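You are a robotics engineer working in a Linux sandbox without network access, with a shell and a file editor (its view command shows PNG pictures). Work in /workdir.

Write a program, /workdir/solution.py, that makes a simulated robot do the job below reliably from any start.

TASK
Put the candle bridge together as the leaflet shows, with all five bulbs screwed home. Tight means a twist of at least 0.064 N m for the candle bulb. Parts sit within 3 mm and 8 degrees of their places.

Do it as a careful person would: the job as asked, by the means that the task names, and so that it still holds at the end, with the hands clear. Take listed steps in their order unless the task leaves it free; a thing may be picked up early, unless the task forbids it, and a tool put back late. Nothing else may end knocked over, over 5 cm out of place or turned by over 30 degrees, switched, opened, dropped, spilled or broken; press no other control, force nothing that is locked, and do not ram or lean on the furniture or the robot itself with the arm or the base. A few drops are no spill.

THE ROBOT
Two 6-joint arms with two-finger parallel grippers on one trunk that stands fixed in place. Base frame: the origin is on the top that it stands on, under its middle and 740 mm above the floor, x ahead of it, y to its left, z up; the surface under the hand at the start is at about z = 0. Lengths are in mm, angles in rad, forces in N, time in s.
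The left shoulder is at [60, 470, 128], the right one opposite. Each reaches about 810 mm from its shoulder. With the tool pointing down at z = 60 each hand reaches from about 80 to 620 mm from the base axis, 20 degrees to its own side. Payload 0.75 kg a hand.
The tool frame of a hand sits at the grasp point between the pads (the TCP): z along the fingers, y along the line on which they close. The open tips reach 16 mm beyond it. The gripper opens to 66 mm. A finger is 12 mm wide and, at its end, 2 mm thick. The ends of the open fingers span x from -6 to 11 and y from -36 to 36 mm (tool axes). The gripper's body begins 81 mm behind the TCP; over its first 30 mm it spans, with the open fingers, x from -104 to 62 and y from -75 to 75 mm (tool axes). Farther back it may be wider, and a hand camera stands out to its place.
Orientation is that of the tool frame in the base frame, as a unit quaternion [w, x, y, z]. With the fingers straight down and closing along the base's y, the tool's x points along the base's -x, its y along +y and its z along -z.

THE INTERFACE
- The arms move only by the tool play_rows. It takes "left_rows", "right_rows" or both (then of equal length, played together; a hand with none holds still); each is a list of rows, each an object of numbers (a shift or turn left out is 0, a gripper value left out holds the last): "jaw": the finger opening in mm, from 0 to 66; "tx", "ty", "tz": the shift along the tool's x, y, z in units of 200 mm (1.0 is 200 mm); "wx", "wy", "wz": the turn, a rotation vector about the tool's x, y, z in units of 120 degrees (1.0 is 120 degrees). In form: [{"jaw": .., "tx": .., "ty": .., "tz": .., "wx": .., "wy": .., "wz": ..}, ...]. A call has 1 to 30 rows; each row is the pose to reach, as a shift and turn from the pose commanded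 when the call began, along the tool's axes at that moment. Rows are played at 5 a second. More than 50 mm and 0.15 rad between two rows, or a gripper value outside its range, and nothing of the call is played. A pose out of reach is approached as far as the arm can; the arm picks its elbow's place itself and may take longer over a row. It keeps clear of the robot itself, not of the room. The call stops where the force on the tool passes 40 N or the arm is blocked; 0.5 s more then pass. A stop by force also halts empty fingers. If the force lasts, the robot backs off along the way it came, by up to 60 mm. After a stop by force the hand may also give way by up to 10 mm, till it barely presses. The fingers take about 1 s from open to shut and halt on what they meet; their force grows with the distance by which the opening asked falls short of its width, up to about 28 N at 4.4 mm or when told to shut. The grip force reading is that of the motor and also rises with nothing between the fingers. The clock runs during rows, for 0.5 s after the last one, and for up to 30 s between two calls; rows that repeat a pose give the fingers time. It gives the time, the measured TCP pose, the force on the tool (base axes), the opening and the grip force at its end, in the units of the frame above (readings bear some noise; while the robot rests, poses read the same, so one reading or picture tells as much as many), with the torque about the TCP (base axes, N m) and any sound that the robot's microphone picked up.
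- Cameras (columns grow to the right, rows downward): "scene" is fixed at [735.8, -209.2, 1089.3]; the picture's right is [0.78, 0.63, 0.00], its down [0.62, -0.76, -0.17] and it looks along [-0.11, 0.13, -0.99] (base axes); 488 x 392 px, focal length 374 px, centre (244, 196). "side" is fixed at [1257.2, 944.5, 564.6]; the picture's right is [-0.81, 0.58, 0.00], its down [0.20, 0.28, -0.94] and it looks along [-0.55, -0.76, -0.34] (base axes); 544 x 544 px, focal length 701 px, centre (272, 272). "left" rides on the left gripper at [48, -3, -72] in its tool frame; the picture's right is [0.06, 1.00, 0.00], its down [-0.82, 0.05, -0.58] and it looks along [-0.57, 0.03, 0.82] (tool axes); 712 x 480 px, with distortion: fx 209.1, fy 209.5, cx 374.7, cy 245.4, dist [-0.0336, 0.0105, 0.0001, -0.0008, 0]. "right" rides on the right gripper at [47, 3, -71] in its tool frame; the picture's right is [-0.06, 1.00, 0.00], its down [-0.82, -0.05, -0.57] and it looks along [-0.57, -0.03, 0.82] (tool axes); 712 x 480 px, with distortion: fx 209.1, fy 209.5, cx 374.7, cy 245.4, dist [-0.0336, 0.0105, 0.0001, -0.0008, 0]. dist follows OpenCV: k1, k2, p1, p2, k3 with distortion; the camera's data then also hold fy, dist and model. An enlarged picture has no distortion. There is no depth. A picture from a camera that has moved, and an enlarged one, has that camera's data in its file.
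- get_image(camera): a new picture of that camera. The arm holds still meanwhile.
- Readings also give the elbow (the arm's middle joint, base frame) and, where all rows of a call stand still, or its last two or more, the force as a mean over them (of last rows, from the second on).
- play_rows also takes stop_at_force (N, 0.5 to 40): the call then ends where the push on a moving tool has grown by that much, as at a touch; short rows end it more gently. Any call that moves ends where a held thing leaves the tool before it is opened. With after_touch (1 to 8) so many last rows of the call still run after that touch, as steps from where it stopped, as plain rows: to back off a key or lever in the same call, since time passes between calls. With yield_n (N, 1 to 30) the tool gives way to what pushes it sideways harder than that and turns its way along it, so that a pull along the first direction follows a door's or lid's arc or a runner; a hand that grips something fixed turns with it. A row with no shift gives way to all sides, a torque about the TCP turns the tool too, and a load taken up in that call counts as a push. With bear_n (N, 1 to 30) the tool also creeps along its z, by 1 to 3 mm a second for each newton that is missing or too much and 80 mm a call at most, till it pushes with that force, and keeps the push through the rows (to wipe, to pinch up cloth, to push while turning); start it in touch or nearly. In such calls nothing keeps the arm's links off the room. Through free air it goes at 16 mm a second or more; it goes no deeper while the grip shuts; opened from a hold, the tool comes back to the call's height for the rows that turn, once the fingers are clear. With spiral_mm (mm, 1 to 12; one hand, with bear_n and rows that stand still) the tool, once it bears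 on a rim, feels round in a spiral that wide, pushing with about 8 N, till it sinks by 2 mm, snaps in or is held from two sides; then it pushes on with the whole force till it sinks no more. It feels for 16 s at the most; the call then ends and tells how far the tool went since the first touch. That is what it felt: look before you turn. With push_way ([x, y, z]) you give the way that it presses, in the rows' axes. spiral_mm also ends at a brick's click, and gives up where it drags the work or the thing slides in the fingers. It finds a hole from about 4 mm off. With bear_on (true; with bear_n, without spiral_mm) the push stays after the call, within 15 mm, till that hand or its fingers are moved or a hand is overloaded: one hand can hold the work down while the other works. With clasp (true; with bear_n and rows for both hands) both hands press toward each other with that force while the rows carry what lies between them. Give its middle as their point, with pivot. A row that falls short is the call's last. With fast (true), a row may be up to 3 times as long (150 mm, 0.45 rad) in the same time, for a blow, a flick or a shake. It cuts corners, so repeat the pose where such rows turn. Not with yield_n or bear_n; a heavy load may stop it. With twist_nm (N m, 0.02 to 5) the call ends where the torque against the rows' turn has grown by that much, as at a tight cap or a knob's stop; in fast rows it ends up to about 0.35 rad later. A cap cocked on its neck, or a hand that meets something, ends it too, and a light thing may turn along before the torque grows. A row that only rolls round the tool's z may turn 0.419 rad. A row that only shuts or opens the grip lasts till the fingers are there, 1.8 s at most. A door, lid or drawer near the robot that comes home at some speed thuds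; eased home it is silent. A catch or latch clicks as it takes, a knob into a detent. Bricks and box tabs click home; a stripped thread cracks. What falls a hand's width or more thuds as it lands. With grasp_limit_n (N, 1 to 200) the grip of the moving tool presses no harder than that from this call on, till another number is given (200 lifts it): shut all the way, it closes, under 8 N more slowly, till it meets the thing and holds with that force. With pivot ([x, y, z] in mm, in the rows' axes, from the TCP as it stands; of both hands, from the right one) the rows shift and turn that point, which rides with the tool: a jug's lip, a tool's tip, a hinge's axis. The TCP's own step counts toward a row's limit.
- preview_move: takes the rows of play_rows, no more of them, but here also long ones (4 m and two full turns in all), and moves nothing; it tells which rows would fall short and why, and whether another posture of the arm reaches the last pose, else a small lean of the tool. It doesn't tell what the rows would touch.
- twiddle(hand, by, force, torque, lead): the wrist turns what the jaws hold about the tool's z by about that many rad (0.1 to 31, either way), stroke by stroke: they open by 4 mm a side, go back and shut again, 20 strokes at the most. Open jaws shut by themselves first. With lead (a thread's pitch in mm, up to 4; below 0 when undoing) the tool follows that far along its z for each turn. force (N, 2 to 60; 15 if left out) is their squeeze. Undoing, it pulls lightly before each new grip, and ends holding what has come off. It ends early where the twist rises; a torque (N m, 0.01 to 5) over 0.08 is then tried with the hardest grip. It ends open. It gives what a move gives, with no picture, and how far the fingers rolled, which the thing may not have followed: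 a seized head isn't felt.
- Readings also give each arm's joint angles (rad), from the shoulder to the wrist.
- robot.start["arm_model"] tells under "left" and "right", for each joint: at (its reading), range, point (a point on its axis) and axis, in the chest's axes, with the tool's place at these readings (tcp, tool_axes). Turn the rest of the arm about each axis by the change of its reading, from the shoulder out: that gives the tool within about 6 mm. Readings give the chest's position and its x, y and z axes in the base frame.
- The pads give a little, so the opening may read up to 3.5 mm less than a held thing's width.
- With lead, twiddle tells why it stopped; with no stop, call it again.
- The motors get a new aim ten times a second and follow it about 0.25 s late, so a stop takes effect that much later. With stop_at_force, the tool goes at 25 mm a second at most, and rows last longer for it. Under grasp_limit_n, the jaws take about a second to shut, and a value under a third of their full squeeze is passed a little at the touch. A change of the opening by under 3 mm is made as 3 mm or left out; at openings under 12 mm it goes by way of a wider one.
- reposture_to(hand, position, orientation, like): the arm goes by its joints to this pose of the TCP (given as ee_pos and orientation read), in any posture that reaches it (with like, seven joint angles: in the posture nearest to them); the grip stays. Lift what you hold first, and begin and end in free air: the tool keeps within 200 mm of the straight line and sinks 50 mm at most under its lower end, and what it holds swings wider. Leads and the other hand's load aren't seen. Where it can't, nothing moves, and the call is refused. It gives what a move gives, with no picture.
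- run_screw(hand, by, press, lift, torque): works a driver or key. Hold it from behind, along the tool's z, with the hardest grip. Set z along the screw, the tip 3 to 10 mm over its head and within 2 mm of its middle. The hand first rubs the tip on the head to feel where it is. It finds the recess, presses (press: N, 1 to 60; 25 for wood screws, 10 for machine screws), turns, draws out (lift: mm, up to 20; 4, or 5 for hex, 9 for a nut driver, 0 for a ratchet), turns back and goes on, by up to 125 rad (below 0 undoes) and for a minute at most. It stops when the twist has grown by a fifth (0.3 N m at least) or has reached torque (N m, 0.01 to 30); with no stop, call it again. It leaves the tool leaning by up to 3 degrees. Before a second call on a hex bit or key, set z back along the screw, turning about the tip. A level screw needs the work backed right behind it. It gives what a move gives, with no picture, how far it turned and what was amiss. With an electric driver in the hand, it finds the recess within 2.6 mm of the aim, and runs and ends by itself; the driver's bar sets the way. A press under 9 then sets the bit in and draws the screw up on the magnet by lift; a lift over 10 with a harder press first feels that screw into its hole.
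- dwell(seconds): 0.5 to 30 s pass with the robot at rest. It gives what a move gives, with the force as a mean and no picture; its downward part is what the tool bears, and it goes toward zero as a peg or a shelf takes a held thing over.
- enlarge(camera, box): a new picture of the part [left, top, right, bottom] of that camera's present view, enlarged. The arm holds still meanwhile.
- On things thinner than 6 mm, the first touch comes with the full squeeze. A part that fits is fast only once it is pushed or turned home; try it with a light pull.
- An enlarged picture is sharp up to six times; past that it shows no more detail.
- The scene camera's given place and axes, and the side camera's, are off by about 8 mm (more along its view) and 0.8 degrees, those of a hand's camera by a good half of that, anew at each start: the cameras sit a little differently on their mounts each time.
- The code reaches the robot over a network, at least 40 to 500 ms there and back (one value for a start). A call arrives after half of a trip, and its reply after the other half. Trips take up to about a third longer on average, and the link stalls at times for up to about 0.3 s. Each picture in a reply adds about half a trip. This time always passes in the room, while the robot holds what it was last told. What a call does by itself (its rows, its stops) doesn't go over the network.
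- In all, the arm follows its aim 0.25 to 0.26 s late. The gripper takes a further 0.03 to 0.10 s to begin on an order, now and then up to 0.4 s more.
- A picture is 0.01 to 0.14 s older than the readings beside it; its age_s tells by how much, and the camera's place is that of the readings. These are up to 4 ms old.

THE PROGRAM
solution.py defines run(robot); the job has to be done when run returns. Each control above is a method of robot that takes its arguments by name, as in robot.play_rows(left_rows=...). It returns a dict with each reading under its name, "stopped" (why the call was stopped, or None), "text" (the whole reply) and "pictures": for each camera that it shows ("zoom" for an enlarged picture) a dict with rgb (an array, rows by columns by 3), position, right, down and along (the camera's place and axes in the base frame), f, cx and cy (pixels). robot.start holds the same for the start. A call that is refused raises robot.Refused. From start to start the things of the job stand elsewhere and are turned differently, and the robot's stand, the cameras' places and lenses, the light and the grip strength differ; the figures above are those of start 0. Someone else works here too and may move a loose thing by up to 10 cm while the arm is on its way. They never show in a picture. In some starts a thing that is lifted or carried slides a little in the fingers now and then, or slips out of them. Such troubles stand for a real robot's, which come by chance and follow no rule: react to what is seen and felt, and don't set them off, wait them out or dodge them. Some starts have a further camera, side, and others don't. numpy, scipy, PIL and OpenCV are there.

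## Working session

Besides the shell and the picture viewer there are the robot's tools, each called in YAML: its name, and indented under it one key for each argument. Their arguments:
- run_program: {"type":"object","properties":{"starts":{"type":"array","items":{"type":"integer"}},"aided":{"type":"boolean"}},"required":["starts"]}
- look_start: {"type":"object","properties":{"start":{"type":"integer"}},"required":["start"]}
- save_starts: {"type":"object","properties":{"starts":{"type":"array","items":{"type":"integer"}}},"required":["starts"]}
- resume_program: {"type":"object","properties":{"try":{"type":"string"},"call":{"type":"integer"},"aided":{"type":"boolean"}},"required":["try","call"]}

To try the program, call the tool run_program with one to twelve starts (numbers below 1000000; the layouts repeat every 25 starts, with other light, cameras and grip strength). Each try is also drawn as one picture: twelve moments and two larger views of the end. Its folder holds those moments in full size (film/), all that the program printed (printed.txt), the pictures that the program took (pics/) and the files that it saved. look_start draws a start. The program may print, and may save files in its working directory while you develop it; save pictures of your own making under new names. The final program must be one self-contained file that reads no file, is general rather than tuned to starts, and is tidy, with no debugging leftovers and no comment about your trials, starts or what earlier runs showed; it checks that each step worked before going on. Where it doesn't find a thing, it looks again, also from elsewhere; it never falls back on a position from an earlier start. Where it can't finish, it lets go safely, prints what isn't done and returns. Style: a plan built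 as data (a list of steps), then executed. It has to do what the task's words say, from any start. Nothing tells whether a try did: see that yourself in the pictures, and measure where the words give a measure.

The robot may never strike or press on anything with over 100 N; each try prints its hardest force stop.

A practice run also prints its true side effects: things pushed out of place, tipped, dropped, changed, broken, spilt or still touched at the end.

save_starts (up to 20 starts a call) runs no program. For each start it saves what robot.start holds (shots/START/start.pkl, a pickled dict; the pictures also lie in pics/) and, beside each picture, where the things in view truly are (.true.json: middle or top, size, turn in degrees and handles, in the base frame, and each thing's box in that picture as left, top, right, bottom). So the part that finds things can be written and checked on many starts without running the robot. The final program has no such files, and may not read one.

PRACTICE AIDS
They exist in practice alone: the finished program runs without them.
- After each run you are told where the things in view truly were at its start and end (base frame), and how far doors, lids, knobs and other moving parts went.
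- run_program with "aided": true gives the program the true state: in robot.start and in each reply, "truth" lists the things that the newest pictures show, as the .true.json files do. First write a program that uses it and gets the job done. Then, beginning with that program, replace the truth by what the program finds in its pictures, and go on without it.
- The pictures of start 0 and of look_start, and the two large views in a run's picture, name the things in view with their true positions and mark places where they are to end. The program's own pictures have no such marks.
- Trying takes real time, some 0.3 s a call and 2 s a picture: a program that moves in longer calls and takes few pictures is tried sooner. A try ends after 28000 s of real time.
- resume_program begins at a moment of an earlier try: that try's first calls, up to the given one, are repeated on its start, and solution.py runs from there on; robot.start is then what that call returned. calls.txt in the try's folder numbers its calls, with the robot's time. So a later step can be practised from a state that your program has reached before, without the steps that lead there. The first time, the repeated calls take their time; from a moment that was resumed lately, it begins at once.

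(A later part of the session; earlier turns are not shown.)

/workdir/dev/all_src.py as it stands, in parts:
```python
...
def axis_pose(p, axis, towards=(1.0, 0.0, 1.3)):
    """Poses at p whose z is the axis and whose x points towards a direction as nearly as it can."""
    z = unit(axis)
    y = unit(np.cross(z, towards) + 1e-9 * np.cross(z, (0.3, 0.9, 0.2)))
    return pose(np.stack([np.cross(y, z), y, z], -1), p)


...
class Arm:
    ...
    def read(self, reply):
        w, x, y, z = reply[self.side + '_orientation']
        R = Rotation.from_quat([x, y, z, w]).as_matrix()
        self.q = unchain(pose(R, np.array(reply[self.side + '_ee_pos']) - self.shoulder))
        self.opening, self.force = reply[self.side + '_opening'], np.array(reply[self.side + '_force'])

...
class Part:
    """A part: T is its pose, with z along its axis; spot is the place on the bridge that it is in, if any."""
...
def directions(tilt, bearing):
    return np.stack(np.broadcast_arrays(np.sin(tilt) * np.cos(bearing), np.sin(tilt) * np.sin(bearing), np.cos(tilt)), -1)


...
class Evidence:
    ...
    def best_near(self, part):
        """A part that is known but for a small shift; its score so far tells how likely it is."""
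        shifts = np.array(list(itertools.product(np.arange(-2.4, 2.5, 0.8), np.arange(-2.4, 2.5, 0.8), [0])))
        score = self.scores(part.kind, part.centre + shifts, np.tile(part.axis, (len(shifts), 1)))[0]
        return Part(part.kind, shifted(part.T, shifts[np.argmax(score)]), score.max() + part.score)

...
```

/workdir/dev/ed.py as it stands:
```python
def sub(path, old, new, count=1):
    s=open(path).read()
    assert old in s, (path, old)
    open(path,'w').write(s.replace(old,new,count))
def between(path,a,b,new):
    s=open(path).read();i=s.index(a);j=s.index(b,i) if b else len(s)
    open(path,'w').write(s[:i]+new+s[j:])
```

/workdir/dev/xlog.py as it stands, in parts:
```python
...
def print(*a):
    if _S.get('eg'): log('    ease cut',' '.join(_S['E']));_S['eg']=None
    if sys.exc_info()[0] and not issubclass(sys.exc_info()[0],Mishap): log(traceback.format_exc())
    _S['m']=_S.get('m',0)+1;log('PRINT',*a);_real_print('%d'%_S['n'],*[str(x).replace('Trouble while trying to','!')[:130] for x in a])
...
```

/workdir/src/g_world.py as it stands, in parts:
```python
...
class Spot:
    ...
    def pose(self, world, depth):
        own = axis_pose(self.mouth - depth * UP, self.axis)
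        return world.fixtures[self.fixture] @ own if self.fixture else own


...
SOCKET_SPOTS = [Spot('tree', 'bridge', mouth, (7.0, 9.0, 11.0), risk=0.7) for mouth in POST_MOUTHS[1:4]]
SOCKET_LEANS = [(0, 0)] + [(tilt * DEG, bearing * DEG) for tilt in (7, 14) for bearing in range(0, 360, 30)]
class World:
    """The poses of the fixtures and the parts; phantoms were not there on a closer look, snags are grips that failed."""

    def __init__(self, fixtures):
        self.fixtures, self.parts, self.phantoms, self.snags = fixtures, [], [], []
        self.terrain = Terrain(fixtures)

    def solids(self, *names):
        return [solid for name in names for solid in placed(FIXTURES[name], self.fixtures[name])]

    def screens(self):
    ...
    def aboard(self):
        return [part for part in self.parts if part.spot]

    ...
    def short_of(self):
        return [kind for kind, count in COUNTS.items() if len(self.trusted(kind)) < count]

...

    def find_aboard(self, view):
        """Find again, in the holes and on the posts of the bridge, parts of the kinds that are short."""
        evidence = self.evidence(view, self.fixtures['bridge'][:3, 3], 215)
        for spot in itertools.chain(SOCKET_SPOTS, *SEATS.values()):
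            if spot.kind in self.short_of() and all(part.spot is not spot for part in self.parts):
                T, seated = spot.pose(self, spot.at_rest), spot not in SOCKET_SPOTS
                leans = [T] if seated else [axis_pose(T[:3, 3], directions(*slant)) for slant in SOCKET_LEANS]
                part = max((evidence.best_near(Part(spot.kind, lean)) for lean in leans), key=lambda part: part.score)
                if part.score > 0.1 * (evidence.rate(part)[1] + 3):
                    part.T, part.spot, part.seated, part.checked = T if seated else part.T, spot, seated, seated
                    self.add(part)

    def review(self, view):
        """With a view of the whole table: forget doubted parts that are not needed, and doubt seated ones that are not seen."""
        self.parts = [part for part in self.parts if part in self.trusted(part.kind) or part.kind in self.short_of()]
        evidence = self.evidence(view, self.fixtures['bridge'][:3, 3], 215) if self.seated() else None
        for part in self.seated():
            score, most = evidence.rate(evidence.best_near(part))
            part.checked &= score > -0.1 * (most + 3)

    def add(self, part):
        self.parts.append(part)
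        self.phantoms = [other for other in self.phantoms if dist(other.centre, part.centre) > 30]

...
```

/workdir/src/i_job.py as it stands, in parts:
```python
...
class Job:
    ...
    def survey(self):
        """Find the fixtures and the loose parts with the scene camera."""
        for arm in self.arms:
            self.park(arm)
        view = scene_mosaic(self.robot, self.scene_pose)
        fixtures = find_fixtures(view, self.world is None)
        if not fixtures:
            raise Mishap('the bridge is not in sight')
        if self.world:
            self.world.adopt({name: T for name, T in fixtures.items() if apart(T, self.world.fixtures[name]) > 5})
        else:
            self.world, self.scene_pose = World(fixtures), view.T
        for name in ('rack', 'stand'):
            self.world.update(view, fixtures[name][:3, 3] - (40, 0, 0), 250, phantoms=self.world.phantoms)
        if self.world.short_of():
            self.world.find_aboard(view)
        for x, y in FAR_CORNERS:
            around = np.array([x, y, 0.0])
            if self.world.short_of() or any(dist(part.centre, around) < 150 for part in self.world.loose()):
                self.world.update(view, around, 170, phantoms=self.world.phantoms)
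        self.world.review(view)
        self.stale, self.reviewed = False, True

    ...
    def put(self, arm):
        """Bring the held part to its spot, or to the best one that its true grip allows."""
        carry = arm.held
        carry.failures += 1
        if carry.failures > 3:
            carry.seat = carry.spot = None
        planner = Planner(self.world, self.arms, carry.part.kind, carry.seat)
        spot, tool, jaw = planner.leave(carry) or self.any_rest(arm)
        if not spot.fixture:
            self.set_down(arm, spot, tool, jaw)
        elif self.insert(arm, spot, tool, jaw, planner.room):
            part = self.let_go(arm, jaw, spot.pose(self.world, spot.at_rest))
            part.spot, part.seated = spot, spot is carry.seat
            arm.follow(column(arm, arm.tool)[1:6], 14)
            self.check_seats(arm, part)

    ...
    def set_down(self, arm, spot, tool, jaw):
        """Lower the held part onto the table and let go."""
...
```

```bash
cd /workdir/src; cat > /tmp/e1.py <<'E'
exec(open('/workdir/dev/ed.py').read())
between('g_world.py',"    def find_aboard(self, view):","    def review(self, view):",'''    def find_aboard(self, view):
        """Find again parts of the kinds that are short, at the places on the bridge that such parts were brought to."""
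        spots = [spot for spot in self.visited if all(part.spot is not spot for part in self.parts)]
        evidence = self.evidence(view, self.fixtures['bridge'][:3, 3], 215) if spots else None
        for spot in spots:
            T, seated = spot.pose(self, spot.at_rest), spot not in SOCKET_SPOTS
            poses = [T] if seated else [axis_pose(T[:3, 3], directions(*lean)) for lean in SOCKET_LEANS]
            part = max((evidence.best_near(Part(spot.kind, P)) for P in poses), key=lambda part: part.score)
            if part.score > 0 and spot.kind in self.short_of():
                part.T, part.spot, part.seated, part.checked = T if seated else part.T, spot, seated, seated
                self.add(part)

''')
sub('g_world.py','''    """The poses of the fixtures and the parts; phantoms were not there on a closer look, snags are grips that failed."""
''','''    """The poses of the fixtures and the parts.

    Phantoms were not there on a closer look, snags are grips that failed, visited are spots that a part was brought to."""
''')
sub('g_world.py',"self.fixtures, self.parts, self.phantoms, self.snags = fixtures, [], [], []","self.fixtures, self.parts, self.phantoms, self.snags, self.visited = fixtures, [], [], [], []")
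sub('i_job.py',"""        if self.world.short_of():
            self.world.find_aboard(view)
""","""        self.world.find_aboard(view)
""")
sub('i_job.py',"""        if not spot.fixture:
            self.set_down(arm, spot, tool, jaw)
        elif""","""        if spot.fixture and spot not in self.world.visited:
            self.world.visited.append(spot)
        if not spot.fixture:
            self.set_down(arm, spot, tool, jaw)
        elif""")
E
python3 /tmp/e1.py; cat h_plan.py
```

```text
# ---------------------------------------------------------------- room for the hand

def hand_points():
    """Points on the hand (tool frame), on which side of the jaw each rides, and how many of them are the fingers'."""
    finger = []
    for z in (16, 11, 5, -3, -13, -25, -38, -50, -63):
        left, right, inner, outer = (np.interp(-z, -FINGER[:, 0], FINGER[:, k]) for k in range(1, 5))
        finger += [(x, outer, z) for x in np.linspace(left, right, 3 if z > 0 else 4)] + [(left, inner, z), (right, inner, z)]
    finger = np.array(finger)
    body = [(x, y, -76) for x in (-19, 0, 19) for y in np.linspace(-75, 75, 11)]
    body += [(x, y, -98) for x in (-19, 19) for y in (-75, 75)] + [(x, y, -97) for x in (-35, 32) for y in (-25, 0, 25)]
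    body += [(x, y, z) for x in (42, 62) for y in (-8, 8) for z in (-72, -94)]
    body += [(x, y, z) for x, z in ((-114, -118), (-105, -96), (-84, -105), (-62, -114), (-48, -105)) for y in (-23, 0, 23)]
    body += [(40 * np.cos(a), 40 * np.sin(a), z) for a in np.arange(8) * np.pi / 4 for z in (-135, -190)]
    sides = np.r_[np.full(len(finger), -1), np.ones(len(finger)), np.zeros(len(body))]
    return np.float32(np.vstack([finger * (1, -1, 1), finger, body])), np.float32(sides), 2 * len(finger)


HAND_POINTS, JAW_SIDES, FINGER_POINTS = hand_points()
ARM_POINTS = 8
# Room sideways (by its number) and below that fingers, body and arm must have, should have and would like,
# and what each lack costs; last, the room on a journey.
ROOM_SIZES = (0, 2, 4, 8, 14, 42, 60)
ROOM_NEEDS = np.repeat([((0, 0), (1, 1), (2, 2), (4, 18)), ((2, 4), (3, 7), (4, 12), (4, 20)),
                        ((5, 40), (5, 50), (6, 60), (6, 62))],
                       (FINGER_POINTS, len(HAND_POINTS) - FINGER_POINTS, ARM_POINTS), 0).astype(np.int32)
ROOM_COSTS = (np.inf, 1.2, 0.4)
SKINS = {kind: shape.skin(0.7)[:, :3] for kind, shape in SHAPES.items()}
LONGEST = 598.0


class Room:
    """The heights of all that stands on the table, widened by several margins."""

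    def __init__(self, world, without=()):
        self.cells, heights, self.snags = world.terrain.cells, world.terrain.heights.copy(), world.snags
        pegs = [apply(T, PEG.skin(0.7)[:, :3]) for shape, T in world.solids('rack') if shape is PEG]
        sheet = np.mgrid[-205:8:0.7, -219:219:0.7, 0:1].reshape(3, -1).T
        sheet[:, 2] = np.interp(sheet[:, 0], (-205, -160, -148, 8), (0, 270, 270, 0))
        X = np.vstack(pegs + [apply(world.fixtures['leaflet'], sheet)]
                      + [apply(part.T, SKINS[part.kind]) for part in world.parts if part not in without])
        np.maximum.at(heights.ravel(), self.cells(X), np.round(X[:, 2]).astype(np.int16))
        self.maps = np.array([cv2.dilate(heights, cv2.getStructuringElement(
            cv2.MORPH_ELLIPSE if r < 20 else cv2.MORPH_RECT, (2 * r + 1,) * 2)) for r in ROOM_SIZES])

    def spare(self, X, needs):
        return (X[..., 2] - needs[:, 1] - self.maps.take(self.cells(X) + needs[:, 0] * self.maps[0].size)).min(-1)

    @staticmethod
    def points(arm, q, jaw):
        elbow, wrist, tool = chain(q + arm.zeros)
        tool = np.float32(arm.foot @ tool)
        hand = HAND_POINTS @ np.swapaxes(tool[:, :3, :3], 1, 2) + tool[:, None, :3, 3]
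        hand += JAW_SIDES[:, None] * (tool[:, :3, 1] * np.float32(jaw / 2).reshape(-1, 1))[:, None]
        links = [elbow * 0.6, elbow * 0.8] + [elbow + (wrist - elbow) * t for t in np.linspace(0, 1, ARM_POINTS - 2)]
        return np.concatenate([hand, np.float32(apply(arm.foot, np.stack(links, 1)))], 1)

    def cost(self, arm, q, jaw):
        """How cramped the arm is at each set of joint angles."""
        X, cost, k = self.points(arm, q, jaw), np.zeros(len(q)), np.arange(len(q))
        for rung in (2, 1, 0):
            k = k[self.spare(X[k], ROOM_NEEDS[:, rung]) < 0]
            cost[k] = ROOM_COSTS[rung]
        return cost

    def headroom(self, arm, q):
        """The height that the arm and its load have to spare on a journey, at each set of joint angles."""
        spare = self.spare(self.points(arm, q, max(arm.jaw, arm.opening)), ROOM_NEEDS[:, 3])
        if arm.held:
            T = arm.tool_at(q) @ arm.held.grip
            load = arm.held.part.shape.corners @ np.swapaxes(T[:, :3, :3], 1, 2) + T[:, None, :3, 3]
            spare = np.minimum(spare, self.spare(load, ROOM_NEEDS[:1, 3]))
        return spare


def raised(tools, by):
    """Tool poses moved as nearly upwards as they can be with a thing staying between the open fingers."""
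    across = tools[..., :3, 1]
    return shifted(tools, by * unit(UP - across * across[..., 2:]))


def column(arm, T):
    """Joint angles on the way up from a tool pose, every 10 mm, drawn in where the arm is too short."""
    rises = np.arange(0.0, 380, 10)[:, None]
    slanting = np.minimum(rises, 0 if arm.held else 30)
    tools = shifted(raised(T, slanting), (rises - slanting) * UP)
    wrists = tools[:, :3, 3] - tools[:, :3, 2] * HAND - arm.foot[:3, 3]
    longest = np.clip(dist(wrists[0]), LONGEST, LONGEST + 3)
    beyond = np.hypot(*wrists[:, :2].T) - np.sqrt(np.maximum(longest ** 2 - wrists[:, 2] ** 2, 200 ** 2))
    path = arm.joints_for(shifted(tools, -unit(wrists * (1, 1, 0)) * np.maximum(beyond, 0)[:, None]))
    for below, q in zip(path, path[1:]):
        if np.abs(q - below)[3:].max() > 0.3 or q[4] < JOINT_LOW[4] + 0.03:
            q[3:] = below[3:]
        np.clip(q, JOINT_LOW, JOINT_HIGH, out=q)
    return path


def first_clear(room, arm, path):
    return int(np.argmax(np.r_[room.headroom(arm, path[:-1]) >= 0, True]))


def clear_above(room, arm, T, least=0):
    path = column(arm, T)
    return arm.tool_at(path[max(least, first_clear(room, arm, path))])


def route(room, arm, goal):
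    """The lowest clear way to a tool pose, as three joint paths: up, across and down."""
    columns = [column(arm, T) for T in (arm.tool, goal)]
    clear = [first_clear(room, arm, path) for path in columns]
    heights = [arm.tool_at(path)[:, 2, 3] for path in columns]
    for level in range(0, 460, 15):
        up, down = (path[:max(k, np.searchsorted(z, level)) + 1] for path, k, z in zip(columns, clear, heights))
        across = np.linspace(up[-1], down[-1], int(np.abs(up[-1] - down[-1]) @ (70, 70, 50, 20, 20, 12)) + 2)
        if room.headroom(arm, across).min() >= -2:
            return up, across, down[::-1]
    return None


# ---------------------------------------------------------------- choosing grips and carries

PAD = np.array([4.5, 0.0, 11.0])
BEARINGS = np.arange(90) * 4 * DEG
ABOVE, FALL = 14.0, 6.0
JAW_ROOM = (7.0, 3.5)
SQUEEZES, GENTLE_SQUEEZE, SCREW_SQUEEZE = {'tree': 22, 'cup': 16, 'sleeve': 16, 'bulb': 18}, 9, 25
# The camera sees little of a part that points at it, and little of the bridge from under a level hand.
LEAN_RISKS = ((-78, -65, -55, -45, -12, 0, 55, 65, 78, 90, 110), (0.3, 0.1, 0.2, 0.7, 0.7, 0, 0, 0.2, 1.0, 2.0, 0.6))


def grip_pose(height, lean, pad=PAD):
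    """A part's pose in the tool when a point of the pads is at a height on its axis and the tool leans from that axis."""
    R = rot_y(np.pi - lean * DEG)
    return inverse(pose(R, height * UP - R @ pad))


def centred(grip):
    """A part's pose in the tool once the pads have shut on its sides; one held by its ends stays as it is."""
    if abs(grip[1, 2]) > 0.7:
        return grip
    pinched = apply(grip, apply(inverse(grip), PAD) * UP)
    return nudged(grip, np.r_[0, -pinched[1], 0, turn_onto(grip[:3, 2], grip[:3, 2] * (1, 0, 1))], pinched)


class Grips:
    """Ways to hold a part: for each one its pose in the tool, its width between the pads and a risk."""

    def __init__(self, rows):
        self.rows = rows
        self.poses, self.widths, self.risks = (np.array(values) for values in zip(*rows))


def firm_grips(kind, heights):
    leans = [0] + [sign * lean for lean in (12, 24, 35, 45, 55, 65, 78, 90, 110, 130) for sign in (1, -1)]
    return Grips([(grip_pose(height, lean), 2 * SHAPES[kind].r, risk + np.interp(lean, *LEAN_RISKS))
                  for height, risk in heights for lean in leans])


def slight_grips(kind, heights):
    """Holds with the very fingertips or from end to end, good enough to shift a part along the table."""
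    shape = SHAPES[kind]
    rows = [(grip_pose(height, lean, np.array([x, 0, 13.5])), 2 * shape.r, 1.0 + 0.3 * (x != 4.5))
            for height in heights for lean in range(-150, 180, 10) for x in (4.5, 4.5 - 3 * np.sign(lean * np.cos(lean * DEG)))]
    for angle, x in itertools.product((90, -90), (4.5, 2.5, 6.5)):
        R = rot_about(0, angle * DEG)
        rows.append((pose(R, (x, 0, 11) - R @ shape.centre), shape.top - shape.bottom, 1.2 + 0.3 * (x != 4.5)))
    return Grips(rows)


FIRM = {'tree': firm_grips('tree', ((20, 0), (24.5, 0.1))), 'cup': firm_grips('cup', ((6.5, 0), (9, 0.15))),
        'sleeve': firm_grips('sleeve', ((30, 0.1), (48, 0))), 'bulb': firm_grips('bulb', ((17.5, 0), (23, 0.4)))}
SLIGHT = {'tree': slight_grips('tree', (15, 20, 25)), 'cup': slight_grips('cup', (6, 9)),
          'sleeve': slight_grips('sleeve', (8, 30, 52)), 'bulb': slight_grips('bulb', (14, 20, 27, 32))}


def strain(arm, tools):
    """Joint angles for tool poses, and how awkward each is; infinite where it is out of reach."""
    q = arm.joints_for(tools)
    length = np.linalg.norm(tools[..., :3, 3] - tools[..., :3, 2] * HAND - arm.foot[:3, 3], axis=-1)
    cost = (np.maximum(length - 560, 0) / 36) ** 2 + 0.5 * (1 + tools[..., 2, 2]) + 0.5 * np.abs(tools[..., 2, 1])
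    cost += 0.08 * q[..., 3] ** 2 + 0.02 * q[..., 5] ** 2 + 3 * np.maximum(0.5 - q[..., 4], 0)
    inside = ((q > JOINT_LOW + 0.04) & (q < JOINT_HIGH - 0.06)).all(-1)
    return q, np.where(inside & (length < LONGEST) & (tools[..., 2, 2] < 0.1), cost, np.inf)


def judge(room, arm, tools, widths, lift):
    """The cost of each tool pose for taking or leaving a part of some width, and the jaw opening to use."""
    q, cost = strain(arm, tools)
    k, widths = cost < np.inf, np.broadcast_to(widths, cost.shape)
    above, there = strain(arm, raised(tools[k], lift))
    cost[k] = np.where(np.abs(above - q[k]).max(1, initial=0) < 0.8, np.maximum(cost[k], there), np.inf)
    cramped, jaws = np.full(cost.shape, np.inf), np.zeros(cost.shape)
    for spare, risk in zip(JAW_ROOM, (0.0, 0.5)):
        jaw, tight = np.minimum(widths + 2 * spare, WIDE_OPEN), np.where((cost < np.inf) & (cramped > risk), risk, np.inf)
        k = tight < np.inf
        tight[k] += room.cost(arm, q[k], jaw[k])
        k = (tight < np.inf) & (np.abs(tools[..., 2, 1]) > 0.1)
        tight[k] = np.maximum(tight[k], room.cost(arm, arm.joints_for(raised(tools[k], 15)), jaw[k]))
        jaws, cramped = np.where(tight < cramped, jaw, jaws), np.minimum(cramped, tight)
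    return cost + cramped, jaws


class Holds:
    """For a part's pose, each grip's best tool pose about the part's axis, with its cost and its jaw opening."""

    def __init__(self, room, arm, T, grips, lift):
        tools = (T @ pose(rot_z(BEARINGS)))[None] @ inverse(grips.poses)[:, None]
        cost, jaws = judge(room, arm, tools, grips.widths[:, None], lift)
        for snag in room.snags:
            near = np.linalg.norm(tools[..., :3, 3] - snag[:3, 3], axis=-1) < 15
            cost += near * ((tools[..., :3, :3] * snag[:3, :3]).sum((-2, -1)) > 1 + 2 * np.cos(25 * DEG))
        beside = sum(np.minimum(np.roll(cost, by, 1), 4) for by in (-2, -1, 1, 2)) / 4
        cost = 0.85 * cost + 0.15 * beside
        best = np.arange(len(tools)), cost.argmin(1)
        self.cost, self.tools, self.jaws = cost[best], tools[best], jaws[best]


def pick_poses(part):
    """A sleeve is the same from either end."""
    T = axis_pose(part.T[:3, 3], part.axis, UP if abs(part.axis[2]) < 0.99 else (1, 0, 0))
    if part.kind == 'sleeve' and part.axis[2] < 0.8:
        return [T, T @ pose(rot_y(np.pi), (0, 0, part.shape.top))]
    return [T]


def table_spots(world, room, kind, lying):
    """Clear patches of the table before the bridge and beside the boards."""
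    shape, B = SHAPES[kind], world.fixtures['bridge']
    places = [np.array([x, y, 0.0]) for x, y in itertools.product(B[0, 3] + np.array([-115, 115]), (-90, -30, 30, 90))]
    places += [np.array([x, y, 0.0]) for x, y in itertools.product((330, 460), (-560, -490, -340, 340, 490, 560))]
    places = [p for p in places if room.maps[6 if lying else 5].take(room.cells(p)) == 0
              and p[0] < world.fixtures['edge'][0, 3] - 80]
    if not lying:
        return [Spot(kind, None, p - shape.bottom * UP, risk=0.3) for p in places if kind in ('cup', 'sleeve')]
    axes = directions(np.pi / 2, np.arange(8) * np.pi / 4)
    return [Spot(kind, None, p + shape.r * UP - axis * shape.centre[2], axis=axis, risk=3.0)
            for side in (-1, 1) for p in sorted(places, key=lambda p: dist(p, (400, side * 400, 0)))[:1] for axis in axes]


class Carry:
    """An arm takes a part at a tool pose to a spot, on its way to a seat if any; grip is its pose in the tool."""

    def __init__(self, cost, arm, part, T, tool, jaw, width, spot):
        self.cost, self.arm, self.part, self.tool, self.jaw, self.width, self.spot = cost, arm, part, tool, jaw, width, spot
        self.grip = self.steady_grip = inverse(tool) @ T
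        self.seat, self.failures = None, 0
        self.squeeze = GENTLE_SQUEEZE if width > 40 else SQUEEZES[part.kind]


class Planner:
    """Finds the first carry on the cheapest way of some parts of one kind to a seat, or else to the table."""

    CARRY = 2.0

    def __init__(self, world, arms, kind, seat=None, without=()):
        self.world, self.arms, self.kind, self.without = world, arms, kind, without
        self.room, self.known = Room(world, without), {}
        self.upright = [spot for spot in SOCKET_SPOTS + SEATS['bulb'] if spot.kind == kind and world.is_free(spot)]
        self.upright += table_spots(world, self.room, kind, False)
        self.lying = table_spots(world, self.room, kind, True)
        self.goals = [seat] if seat else [spot for spot in self.upright + self.lying if not spot.fixture]

    def holds(self, arm, spot, grips, fall=0.0):
        depth = spot.let_go - (0 if spot.fixture else fall)
        return Holds(self.room, arm, spot.pose(self.world, depth), grips, spot.let_go + ABOVE)

    def costs(self, spot):
        """The cost of each arm and firm grip at a spot; a cup that is seen edge-on is hard to aim at its post."""
        if spot not in self.known:
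            grips = FIRM[self.kind]
            edge_on = (self.kind == 'cup' and spot.fixture == 'bridge') & (grips.poses[:, 2, 2] > -np.cos(50 * DEG))
            self.known[spot] = np.array([self.holds(arm, spot, grips).cost + 6 * edge_on for arm in self.arms])
        return self.known[spot]

    def stages(self):
        """Ever more spots, each with the cost of getting on from it to a goal, and the cost that is good enough."""
        for stations, good_enough in (([], 6.5), (self.upright, 13.0), (self.upright + self.lying, 16.0)):
            spots = self.goals + [spot for spot in stations if spot not in self.goals]
            there = np.array([self.costs(spot) for spot in spots])
            left = np.array([spot.risk * (not spot.fixture) if spot in self.goals else np.inf for spot in spots])
            for _ in range(3):
                onward = there + FIRM[self.kind].risks + self.CARRY + (there + left[:, None, None]).min(0)
                left = np.minimum(left, onward.min((1, 2)) + [spot.risk for spot in spots])
            yield spots, left, good_enough

    def first_carry(self, parts):
        rooms = {part: Room(self.world, [part, *self.without]) for part in parts}
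        places = [(part, T, a, arm) for part in parts for T in pick_poses(part) for a, arm in enumerate(self.arms)]
        grips, choices = FIRM[self.kind], []
        picks = [Holds(rooms[part], arm, T, grips, 25.0) for part, T, _, arm in places]

        def choose(place, holds, grips, onward, spots):
            part, T, _, arm = place
            total = onward + holds.cost + grips.risks + self.CARRY
            s, g = np.unravel_index(total.argmin(), total.shape)
            if total[s, g] < np.inf:
                choices.append(Carry(total[s, g], arm, part, T, holds.tools[g], holds.jaws[g], grips.widths[g], spots[s]))

        def best():
            return min(choices, key=lambda carry: carry.cost + carry.part.failures, default=None)

        for spots, left, good_enough in self.stages():
            there = np.array([self.costs(spot) for spot in spots]) + left[:, None, None]
            for place, holds in zip(places, picks):
                choose(place, holds, grips, there[:, place[2]], spots)
            if choices and best().cost < good_enough:
                return best()
        flat = [k for k, spot in enumerate(spots) if not spot.fixture and left[k] < np.inf]
        for place in places if flat else ():
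            part, T, _, arm = place
            cost = Holds(rooms[part], arm, T, SLIGHT[self.kind], 12.0).cost + SLIGHT[self.kind].risks
            if cost.min() < np.inf:
                grips = Grips([SLIGHT[self.kind].rows[g] for g in np.argsort(cost)[:8]])
                onward = np.array([self.holds(arm, spots[k], grips).cost + left[k] for k in flat])
                choose(place, Holds(rooms[part], arm, T, grips, 12.0), grips, onward, [spots[k] for k in flat])
        return best()

    def leave(self, carry):
        """The spot, the tool pose there and the jaw opening that suit the grip that a part is truly held in."""
        grips = Grips([(carry.grip, carry.width, 0.0)])
        if carry.spot and self.world.is_free(carry.spot):
            holds = self.holds(carry.arm, carry.spot, grips, FALL)
            if holds.cost[0] < np.inf:
                return carry.spot, holds.tools[0], holds.jaws[0]
        spots, left, _ = list(self.stages())[-1]
        holds = [self.holds(carry.arm, spot, grips, FALL) for spot in spots]
        total = np.minimum(left, 50) + [hold.cost[0] for hold in holds]
        k = total.argmin()
        return (spots[k], holds[k].tools[0], holds[k].jaws[0]) if total[k] < np.inf else None


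def carried_along(tool, old, new):
    """A tool pose moved with a part, without following the part's turn about its own axis."""
    return nudged(tool, np.r_[new[:3, 3] - old[:3, 3], turn_onto(old[:3, 2], new[:3, 2])], old[:3, 3])


def viewpoint(room, arm, at, solids, aside=0.0, distance=210.0):
    """A clear tool pose from which the camera sees a point between the fingers, from a bearing beside the arm's own."""
    bearing = np.arctan2(*(at - arm.shoulder)[1::-1])
    swing, tilt, roll = np.mgrid[-60:61:30, 0:61:15, -150:151:50].reshape(3, -1) * DEG
    R = tool_axes(bearing + swing, tilt, roll)
    sight = R @ unit((-0.35, 0, 1))
    tools = pose(R, at - distance * sight - R @ arm.mount[:3, 3])
    q, cost = strain(arm, tools)
    cost += 3 * np.linalg.norm(sight - directions(152 * DEG, bearing + aside), axis=1) + 0.1 * np.abs(q - arm.q).sum(1)
    cost[room.headroom(arm, q) < 0] = np.inf
    order = [k for k in np.argsort(cost)[:30] if cost[k] < np.inf]
    return next((tools[k] for k in order if not hidden(solids, at - distance * sight[k], at[None])[0]), None)


SCREW_GRIPS = np.array([grip_pose(18, 0, np.array([3, 0, 11]))] + [grip_pose(18.5, lean) for lean in (15, 25, 35, 45, 55, 65)])
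SCREW_JAW = 32.0


def longest_stroke(room, arms, T):
    """The arm, the grip and the bearings of the longest clockwise turn that a hand can give a bulb."""
    strokes = []
    for arm, (g, grip) in itertools.product(arms, enumerate(SCREW_GRIPS)):
        tools = T @ pose(rot_z(-BEARINGS)) @ inverse(grip)
        q, cost = strain(arm, tools)
        cost[cost < np.inf] += room.cost(arm, q[cost < np.inf], SCREW_JAW) * 3
        linked = (np.maximum(cost, np.roll(cost, -1)) < 3) & (np.abs(q - np.roll(q, -1, 0)).max(1) < 0.2)
        for first in np.nonzero(linked & ~np.roll(linked, 1))[0]:
            arc = np.argmin(np.roll(linked, -first)) * BEARINGS[1]
            strokes.append((arc * (1.5 if g == 0 else 1 - 0.03 * g), arm, grip, -BEARINGS[first], arc))
    return max(strokes, key=lambda stroke: stroke[0])[1:] if strokes else None
```

```bash
cd /workdir/dev; cat ../runs/032_start113/printed.txt | head -20; grep -n "SEARCH" ../runs/032_start113/log.txt; W=190 ./L 032_start113 3 20 | head -30
```

```text
546 SEARCH cup
1186 ! screw bulb 3 home: the fingers missed the bulb
1462 END cpu117 seated [4, 5, 5, 5] checked 19 tight 5
334: 546  741 PRINT SEARCH cup
 15 9 SURVEY {'bridge': ([469.0, 3.0], 0.3), 'rack': ([537.0, -336.0], -1.1), 'stand': ([522.0, 334.0], 0.4), 'leaflet': ([293.0, 49.0], -1.0), 'edge': ([739.0, 0.0], 0.0)} [4, 4, 5, 5]
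 17 20 bridge n637 f0.78 l0.53 [-9.9 2.1 -5. ] [-0.7 0.7 0. ]
 19 23 bridge n669 f0.80 l0.73 [ 6. -2.9 -0.2] [ 0.3 1.1 -0.1]
```

```bash
cd /workdir/src; cat > /tmp/e1.py <<'E'
exec(open('/workdir/dev/ed.py').read())
sub('g_world.py',"""        spots = [spot for spot in self.visited if all(part.spot is not spot for part in self.parts)]
""","""        taken = [part.spot for part in self.aboard()]
        spots = [spot for spot in self.visited if spot.kind in self.short_of() and spot not in taken]
""")
sub('g_world.py',"if part.score > 0 and spot.kind in self.short_of():","if part.score > 0:")
E
python3 /tmp/e1.py; cd ../dev; python3 build.py xlog.py; python3 -c "
import ast;ast.parse(open('/workdir/solution.py').read())"; cp -r ../src ../src_v5
```

```text
2573 lines
```

run_program:
  starts: [116,121,220,222]

```text
start 116: the program ran to its end; ended at 2372 s after 1426 calls; force stops 0; side effects: none; picture: runs/033_start116/film.png
truly, at the start (base frame, mm): candle bridge middle [483.0, -6.0, 79.0], turned 96.0 degrees; drip cup middle [681.0, -314.0, 15.0], turned 163.0 degrees; candle sleeve middle [665.0, -391.0, 42.0], turned 125.0 degrees; drip cup middle [579.0, -300.0, 18.0], turned 90.0 degrees; candle sleeve middle [579.0, -375.0, 42.0], turned 90.0 degrees; drip cup middle [478.0, -363.0, 18.0], turned -5.0 degrees; candle sleeve middle [538.0, -379.0, 42.0], turned -166.0 degrees; drip cup middle [451.0, -300.0, 18.0], turned 90.0 degrees; candle sleeve middle [429.0, -388.0, 42.0], turned 60.0 degrees; drip cup middle [322.0, -289.0, 6.0], turned 132.0 degrees; candle sleeve middle [397.0, -317.0, 42.0], turned 79.0 degrees; wooden tree middle [586.0, 231.0, 24.0], turned 135.0 degrees; wooden tree middle [547.0, 290.0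, 32.0], turned 90.0 degrees; wooden tree middle [483.0, 290.0, 32.0], turned 90.0 degrees; wooden tree middle [419.0, 290.0, 32.0], turned 90.0 degrees; candle bulb middle [685.0, 322.0, 28.0], turned 5.0 degrees
truly, at the end (base frame, mm): candle bridge middle [473.0, -6.0, 79.0], turned 97.0 degrees; drip cup middle [473.0, -172.0, 51.0], turned -59.0 degrees; candle sleeve middle [433.0, 156.0, 78.0], turned 116.0 degrees; drip cup middle [443.0, 74.0, 75.0], turned -170.0 degrees; candle sleeve middle [453.0, -8.0, 126.0], turned 93.0 degrees; drip cup middle [463.0, -90.0, 75.0], turned 20.0 degrees; candle sleeve middle [443.0, 74.0, 102.0], turned 127.0 degrees; drip cup middle [453.0, -8.0, 99.0], turned 95.0 degrees; candle sleeve middle [462.0, -90.0, 102.0], turned 88.0 degrees; drip cup middle [433.0, 156.0, 51.0], turned 168.0 degrees; candle sleeve middle [472.0, -172.0, 78.0], turned 84.0 degrees; wooden tree middle [509.0, -44.0, 33.0], turned 170.0 degrees; wooden tree middle [499.0, 40.0, 33.0], turned 98.0 degrees; wooden tree middle [518.0, -126.0, 33.0], turned 112.0 degrees; wooden tree middle [488.0, 122.0, 33.0], turned 112.0 degrees; candle bulb middle [453.0, -8.0, 175.0], turned -38.0 degrees
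1282 ! put a bulb in place 5: no bulb can be taken
1286 ! put a bulb in place 5: no bulb can be taken
1289 ! put a bulb in place 5: no bulb can be taken
1294 ! put a bulb in place 5: no bulb can be taken
1426 END cpu140 seated [4, 5, 5, 5] checked 19 tight 5

start 121: the program ran to its end; ended at 2728 s after 1375 calls; force stops 0; side effects: none; picture: runs/033_start121/film.png
truly, at the start (base frame, mm): candle bridge middle [457.0, -2.0, 79.0], turned 90.0 degrees; drip cup middle [673.0, -265.0, 18.0], turned -162.0 degrees; candle sleeve middle [638.0, -447.0, 10.0], turned -177.0 degrees; drip cup middle [589.0, -296.0, 18.0], turned 90.0 degrees; candle sleeve middle [588.0, -371.0, 42.0], turned 90.0 degrees; drip cup middle [515.0, -320.0, 18.0], turned 130.0 degrees; candle sleeve middle [554.0, -235.0, 30.0], turned 153.0 degrees; drip cup middle [438.0, -318.0, 18.0], turned -76.0 degrees; candle sleeve middle [476.0, -259.0, 42.0], turned -82.0 degrees; drip cup middle [372.0, -317.0, 18.0], turned 97.0 degrees; candle sleeve middle [335.0, -372.0, 30.0], turned -4.0 degrees; wooden tree middle [520.0, 217.0, 9.0], turned -163.0 degrees; wooden tree middle [422.0, 247.0, 24.0], turned 152.0 degrees; wooden tree middle [612.0, 208.0, 24.0], turned 72.0 degrees; wooden tree middle [432.0, 310.0, 32.0], turned 86.0 degrees; candle bulb middle [655.0, 458.0, 9.0], turned -166.0 degrees
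truly, at the end (base frame, mm): candle bridge middle [450.0, -4.0, 79.0], turned 91.0 degrees; drip cup middle [428.0, 78.0, 75.0], turned -172.0 degrees; candle sleeve middle [434.0, -170.0, 78.0], turned -93.0 degrees; drip cup middle [430.0, -5.0, 99.0], turned 115.0 degrees; candle sleeve middle [428.0, 78.0, 102.0], turned 42.0 degrees; drip cup middle [426.0, 160.0, 51.0], turned -146.0 degrees; candle sleeve middle [429.0, -5.0, 126.0], turned 113.0 degrees; drip cup middle [434.0, -170.0, 51.0], turned -50.0 degrees; candle sleeve middle [426.0, 160.0, 78.0], turned -169.0 degrees; drip cup middle [432.0, -87.0, 75.0], turned 119.0 degrees; candle sleeve middle [432.0, -87.0, 102.0], turned 23.0 degrees; wooden tree middle [478.0, 121.0, 33.0], turned -103.0 degrees; wooden tree middle [480.0, 38.0, 33.0], turned 144.0 degrees; wooden tree middle [481.0, -46.0, 33.0], turned 119.0 degrees; wooden tree middle [483.0, -129.0, 33.0], turned 50.0 degrees; candle bulb middle [426.0, 160.0, 127.0], turned -103.0 degrees
557 ! put a cup in place 1: a cup is not where it was
1375 END cpu132 seated [4, 5, 5, 5] checked 19 tight 5

start 220: the program ran to its end; ended at 2146 s after 1367 calls; force stops 0; side effects: none; picture: runs/033_start220/film.png
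truly, at the start (base frame, mm): candle bridge middle [460.0, 0.0, 79.0], turned 90.0 degrees; drip cup middle [657.0, -336.0, 18.0], turned 2.0 degrees; candle sleeve middle [695.0, -446.0, 10.0], turned -127.0 degrees; drip cup middle [579.0, -300.0, 18.0], turned 90.0 degrees; candle sleeve middle [579.0, -375.0, 42.0], turned 90.0 degrees; drip cup middle [494.0, -250.0, 15.0], turned -179.0 degrees; candle sleeve middle [405.0, -301.0, 42.0], turned -121.0 degrees; drip cup middle [499.0, -311.0, 18.0], turned 29.0 degrees; candle sleeve middle [487.0, -372.0, 42.0], turned -161.0 degrees; drip cup middle [319.0, -308.0, 6.0], turned -157.0 degrees; candle sleeve middle [387.0, -375.0, 42.0], turned 90.0 degrees; wooden tree middle [499.0, 235.0, 16.0], turned 118.0 degrees; wooden tree middle [547.0, 290.0, 32.0], turned 90.0 degrees; wooden tree middle [542.0, 217.0, 24.0], turned -20.0 degrees; wooden tree middle [419.0, 290.0, 32.0], turned 90.0 degrees; candle bulb middle [610.0, 450.0, 9.0], turned 178.0 degrees
truly, at the end (base frame, mm): candle bridge middle [458.0, -5.0, 79.0], turned 90.0 degrees; drip cup middle [440.0, -170.0, 51.0], turned 75.0 degrees; candle sleeve middle [440.0, -170.0, 78.0], turned 146.0 degrees; drip cup middle [438.0, 160.0, 51.0], turned 132.0 degrees; candle sleeve middle [438.0, 78.0, 102.0], turned 53.0 degrees; drip cup middle [438.0, 78.0, 75.0], turned 126.0 degrees; candle sleeve middle [439.0, -5.0, 126.0], turned -58.0 degrees; drip cup middle [439.0, -5.0, 99.0], turned 122.0 degrees; candle sleeve middle [438.0, 160.0, 78.0], turned 16.0 degrees; drip cup middle [439.0, -88.0, 75.0], turned -144.0 degrees; candle sleeve middle [439.0, -88.0, 102.0], turned 119.0 degrees; wooden tree middle [489.0, 37.0, 33.0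], turned 89.0 degrees; wooden tree middle [490.0, -130.0, 33.0], turned 128.0 degrees; wooden tree middle [490.0, -46.0, 33.0], turned 46.0 degrees; wooden tree middle [488.0, 120.0, 33.0], turned 110.0 degrees; candle bulb middle [439.0, -170.0, 127.0], turned 101.0 degrees
1367 END cpu123 seated [4, 5, 5, 5] checked 19 tight 5

start 222: the program ran to its end; ended at 1983 s after 1257 calls; force stops 0; side effects: none; picture: runs/033_start222/film.png
truly, at the start (base frame, mm): candle bridge middle [447.0, -8.0, 79.0], turned 94.0 degrees; drip cup middle [673.0, -279.0, 18.0], turned -89.0 degrees; candle sleeve middle [653.0, -404.0, 42.0], turned -16.0 degrees; drip cup middle [591.0, -246.0, 13.0], turned -177.0 degrees; candle sleeve middle [579.0, -375.0, 42.0], turned 90.0 degrees; drip cup middle [525.0, -270.0, 18.0], turned -24.0 degrees; candle sleeve middle [515.0, -375.0, 42.0], turned 90.0 degrees; drip cup middle [451.0, -300.0, 18.0], turned 90.0 degrees; candle sleeve middle [406.0, -274.0, 42.0], turned -143.0 degrees; drip cup middle [338.0, -273.0, 11.0], turned -57.0 degrees; candle sleeve middle [342.0, -346.0, 30.0], turned 169.0 degrees; wooden tree middle [611.0, 290.0, 32.0], turned 90.0 degrees; wooden tree middle [547.0, 290.0, 32.0], turned 90.0 degrees; wooden tree middle [486.0, 246.0, 24.0], turned -142.0 degrees; wooden tree middle [445.0, 233.0, 9.0], turned 145.0 degrees; candle bulb middle [549.0, 405.0, 28.0], turned 75.0 degrees
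truly, at the end (base frame, mm): candle bridge middle [455.0, -9.0, 79.0], turned 91.0 degrees; drip cup middle [435.0, -10.0, 99.0], turned -72.0 degrees; candle sleeve middle [433.0, 73.0, 102.0], turned 56.0 degrees; drip cup middle [440.0, -174.0, 51.0], turned 159.0 degrees; candle sleeve middle [435.0, -10.0, 126.0], turned 118.0 degrees; drip cup middle [431.0, 155.0, 51.0], turned 10.0 degrees; candle sleeve middle [431.0, 155.0, 78.0], turned 36.0 degrees; drip cup middle [438.0, -92.0, 75.0], turned 153.0 degrees; candle sleeve middle [437.0, -92.0, 102.0], turned -135.0 degrees; drip cup middle [433.0, 73.0, 75.0], turned 172.0 degrees; candle sleeve middle [440.0, -175.0, 78.0], turned -176.0 degrees; wooden tree middle [487.0, -51.0, 33.0], turned 75.0 degrees; wooden tree middle [485.0, 34.0, 33.0], turned 76.0 degrees; wooden tree middle [489.0, -133.0, 33.0], turned -43.0 degrees; wooden tree middle [482.0, 116.0, 33.0], turned -15.0 degrees; candle bulb middle [431.0, 155.0, 127.0], turned -56.0 degrees
1257 END cpu124 seated [4, 5, 5, 5] checked 19 tight 5
```

```bash
cd /workdir/dev; cat > s2.py <<'E'
import sys,glob,re
for d in sorted(glob.glob('/workdir/runs/%s_start*'%sys.argv[1])):
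    print(d.split('/')[-1]);o=None
    for l in open(d+'/log.txt'):
        if ' SCREW ' in l:
            if o: print('  ',' '.join(o))
            o=[l.split()[0]+':']
        elif o is not None and ' depth ' in l: last=float(l.split()[3])
        elif o is not None and ' turned ' in l:
            w=l.split();o.append('%.1f>%s%s'%(last,w[3],'!' if w[6]=='True' else ''))
        elif o is not None and ' seats ' in l and o[-1][-1]!='|': o.append('%.1f|'%last)
    if o: print('  ',' '.join(o))
E
python3 s2.py 033; W=200 ./L 033_start116 1270 1330 | grep -v check_seats | cut -c1-200 | head -50
```

```text
033_start116
   843: 4.2>5.72 6.2>5.72 7.7>5.72 9.6>1.82! 10.1>0.20! 10.1|
   935: 4.3>2.93 4.6>2.93 5.0>2.93 5.1>2.93 5.1>2.93 6.4>2.93 7.2>1.04! 10.1>0.00! 9.4|
   1059: 4.7>2.09 5.4>2.09 6.0>2.09 6.5>2.09 7.1>2.09 7.8>2.09 8.0>2.09 7.9>2.09 8.4>2.09 10.0>0.25! 10.1>0.21! 10.2|
   1200: 4.0>3.00 4.5>3.00 5.7>3.00 6.2>3.00 7.8>1.27! 8.3>3.00 9.0>2.85! 9.9>0.05! 9.9|
   1355: 4.1>5.72 5.1>5.72 6.3>5.72 8.3>1.75! 9.2>0.08! 8.9|
033_start121
   856: 4.6>5.72 6.3>5.72 7.9>5.72 9.4>1.70! 10.1>0.25! 10.1|
   974: 4.8>5.79 6.6>5.79 8.2>5.79 9.7>1.59! 10.4>0.05! 10.3|
   1066: 4.6>2.21! 5.6>2.37 6.1>2.37 6.8>2.37 7.3>2.37 8.3>2.37 8.9>2.37 8.9>1.97! 9.0>0.24! 9.2|
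   1195: 4.6>2.65 5.4>2.65 6.0>2.65 6.9>2.65 7.5>2.65 8.2>2.65 8.6>2.65 9.9>0.36! 10.0>0.04! 10.1|
   1305: 4.7>5.72 5.4>5.72 7.1>5.72 9.0>1.43! 9.7>0.05! 9.7|
033_start220
   855: 3.9>5.72 6.2>5.72 7.8>5.72 9.4>1.60! 9.9>0.00! 9.9|
   952: 3.9>5.72 5.9>5.72 7.8>5.72 9.4>1.52! 9.8>0.00! 9.9|
   1061: 4.5>2.30 5.3>2.30 6.1>2.30 6.6>2.30 7.5>2.30 8.0>2.30! 8.3>2.30 8.4>2.30 8.5>0.43! 8.6>2.26! 8.5>2.26! 8.6|
   1209: 4.0>5.72 5.8>5.72 7.7>5.72 9.9>2.21! 10.3>0.10! 10.4|
   1301: 3.8>5.79 4.8>5.79 6.2>5.79 8.1>2.06! 9.1>0.09! 10.6|
033_start222
   771: 4.1>5.79 6.0>5.79 7.8>5.79 9.3>1.96! 10.1>0.05! 10.2|
   871: 4.2>5.72 5.7>5.72 7.7>5.72 9.4>1.47! 9.8>0.00! 9.9|
   968: 4.6>0.27! 4.7>2.23 5.7>2.23 6.2>2.23 7.0>2.23 7.5>2.23 8.0>2.23 8.2>2.23 8.3>2.23 8.7>0.80! 8.7>0.19! 8.6|
   1091: 4.5>5.72 7.3>5.72 8.7>5.72 10.1>1.77! 11.0>2.06! 10.2|
   1182: 4.2>5.72 6.2>5.72 8.9>5.72 9.2>2.10! 9.8>0.05! 9.8|
1273 2084 settle [ 0.9 -0.8 -2. ] calls 4
1274 2085 grip 0 16.5 Tq [0.09, 0.09, -0.06] F [2.2, -2.6, 4.0]
1275 2087 REPLY stopped in row 3 (left hand): the torque grew by the amount asked; the commanded pose is now the measured one []
1275 2087 before opening Tq [-0.05, -0.06, -0.17] F [-4.1, 6.8, -6.8]
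1276 2088 grip 32 32.3 Tq [-0.02, -0.03, -0.04] F [-6.0, 6.6, -3.2]
1276 2088 turned 0.05 of 2.90 True off [ 0.6 0.8 -1.7]
1277 2089 settle [ 0.5 -0.7 -0.9] calls 0
1278 2089 bridge n655 f0.82 l0.71 [ 0.3 0.9 -0.5] [-0.3 0.2 0. ]
1278 2089 bulb_depth bulb n87 f0.80 l0.70 [-0.2 -0.7 -0. ] 1.4
1278 2089 depth 9.93 [445.9 59.4 132.3]
1280 2091 bridge n538 f0.81 l0.54 [ 0.8 -0.1 0.5] [-0.2 0.2 0. ]
1280 2091 seats True []
1282 2097 update [('bulb', [486, 221, 9], 90, 0.82)]
1282 2097 pinpoint bulb n51 f0.76 l0.65 [0. 0.1 0. ] 2.2 [486.5 221.2 9.2] tilt87
1282 2097 PRINT Trouble while trying to put a bulb in place 5: no bulb can be taken
1282 2097 TAKE left bulb [486.4 221.1 9.6] tilt87 ends jaw66 > table[431 490] 11.0 cpu118
1284 2103 pinpoint bulb n55 f0.76 l0.62 [ 0.4 -0.2 -0.5] 0.8 [486.9 220.9 9.1] tilt88
1284 2103 follow_part failed
1286 2107 update [('bulb', [486, 220, 9], 88, 0.78)]
1286 2107 pinpoint bulb n51 f0.74 l0.64 [-0.3 0.4 -1.2] 0.5 [486.6 221.2 8.2] tilt87
1286 2107 PRINT Trouble while trying to put a bulb in place 5: no bulb can be taken
1289 2120 update [('bulb', [486, 220, 9], 87, 0.72)]
1289 2120 pinpoint bulb n58 f0.75 l0.57 [-0.7 -0.3 -2.3] 0.9 [486.2 220.5 7.3] tilt87
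1289 2120 PRINT Trouble while trying to put a bulb in place 5: no bulb can be taken
1289 2120 TAKE left bulb [486.8 221.1 9.8] tilt87 ends jaw66 > table[431 490] 11.0 cpu124
1292 2131 pinpoint bulb n53 f0.78 l0.59 [ 0.2 -0.2 -0.7] 1.5 [487.1 220.9 9.1] tilt88
1292 2131 follow_part failed
1294 2139 update [('bulb', [487, 221, 9], 90, 0.79)]
1294 2139 pinpoint bulb n52 f0.81 l0.67 [-0.6 -0.1 0.2] 5.1 [486.4 221. 9.4] tilt85
1294 2139 PRINT Trouble while trying to put a bulb in place 5: no bulb can be taken
1294 2139 TAKE left bulb [486.2 221.2 10.3] tilt85 ends jaw66 > table[431 490] 10.6 cpu130
1296 2145 pinpoint bulb n52 f0.80 l0.65 [ 0.4 -0.3 -0.1] 2.5 [486.7 220.9 10.3] tilt87
1298 2147 pinpoint bulb n124 f0.78 l0.55 [-0.3 0.2 -0.2] 0.9 [486.3 221.1 10.1] tilt88
1308 2159 ease 18.4/0.3/1/1 13.0/0.4/1/1 8.3/0.5/1/0 2.4/0.8/1/0 0.7/1.2/2/4 0.6/1.2/4/2 0.6/1.1/10/1 0.6/1.1/11/4 0.6/1.2/4/1 miss [-0.4 1.1 0.6] F [0.5, 1.0, 4.9]
1309 2161 grip 0 55.4 Tq [-0.06, 0.1, 0.02] F [2.9, -1.1, 2.4]
1311 2163 check_grip bulb True n135/0.34 n122/0.82 [ 2.3 -0.8 0.1] 0.3
1311 2163 SETDOWN bulb table[431 490] ends
1313 2170 check_grip bulb True n119/0.86 n119/0.86 [-0.1 0.1 -0.3] 0.3
1321 2180 ease 9.0/0.3/2/1 5.7/0.2/1/0 2.4/0.3/2/0 2.0/0.3/4/1 1.7/0.4/9/2 0.8/0.6/11/2 0.4/0.8/5/0 miss [0.8 0.2 0.4] F [-0.2, -0.1, 5.9]
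1321 2180 let go, foot off rest [ 0.8 0.5 -1.1] F [-0.2, -0.1, 5.9]
1321 2180 before opening Tq [-0.05, 0.04, -0.04] F [-0.2, -0.1, 5.9]
1322 2181 grip 66 66.0 Tq [-0.08, 0.05, -0.03] F [2.1, 0.4, 1.3]
1323 2183 TAKE left bulb [460. 490. 9.2] tilt90 h17/55 jaw32 > bridge[-20 165] 2.7 cpu132
1325 2187 update [('bulb', [460, 491, 9], 90, 0.82)]
1325 2187 pinpoint bulb n59 f0.80 l0.69 [ 0.2 -0.1 1. ] 3.1 [460.9 491.3 10.2] tilt86
1327 2190 pinpoint bulb n117 f0.78 l0.47 [-0.3 0.2 -0.2] 2.2 [460.6 491.5 10. ] tilt89
```

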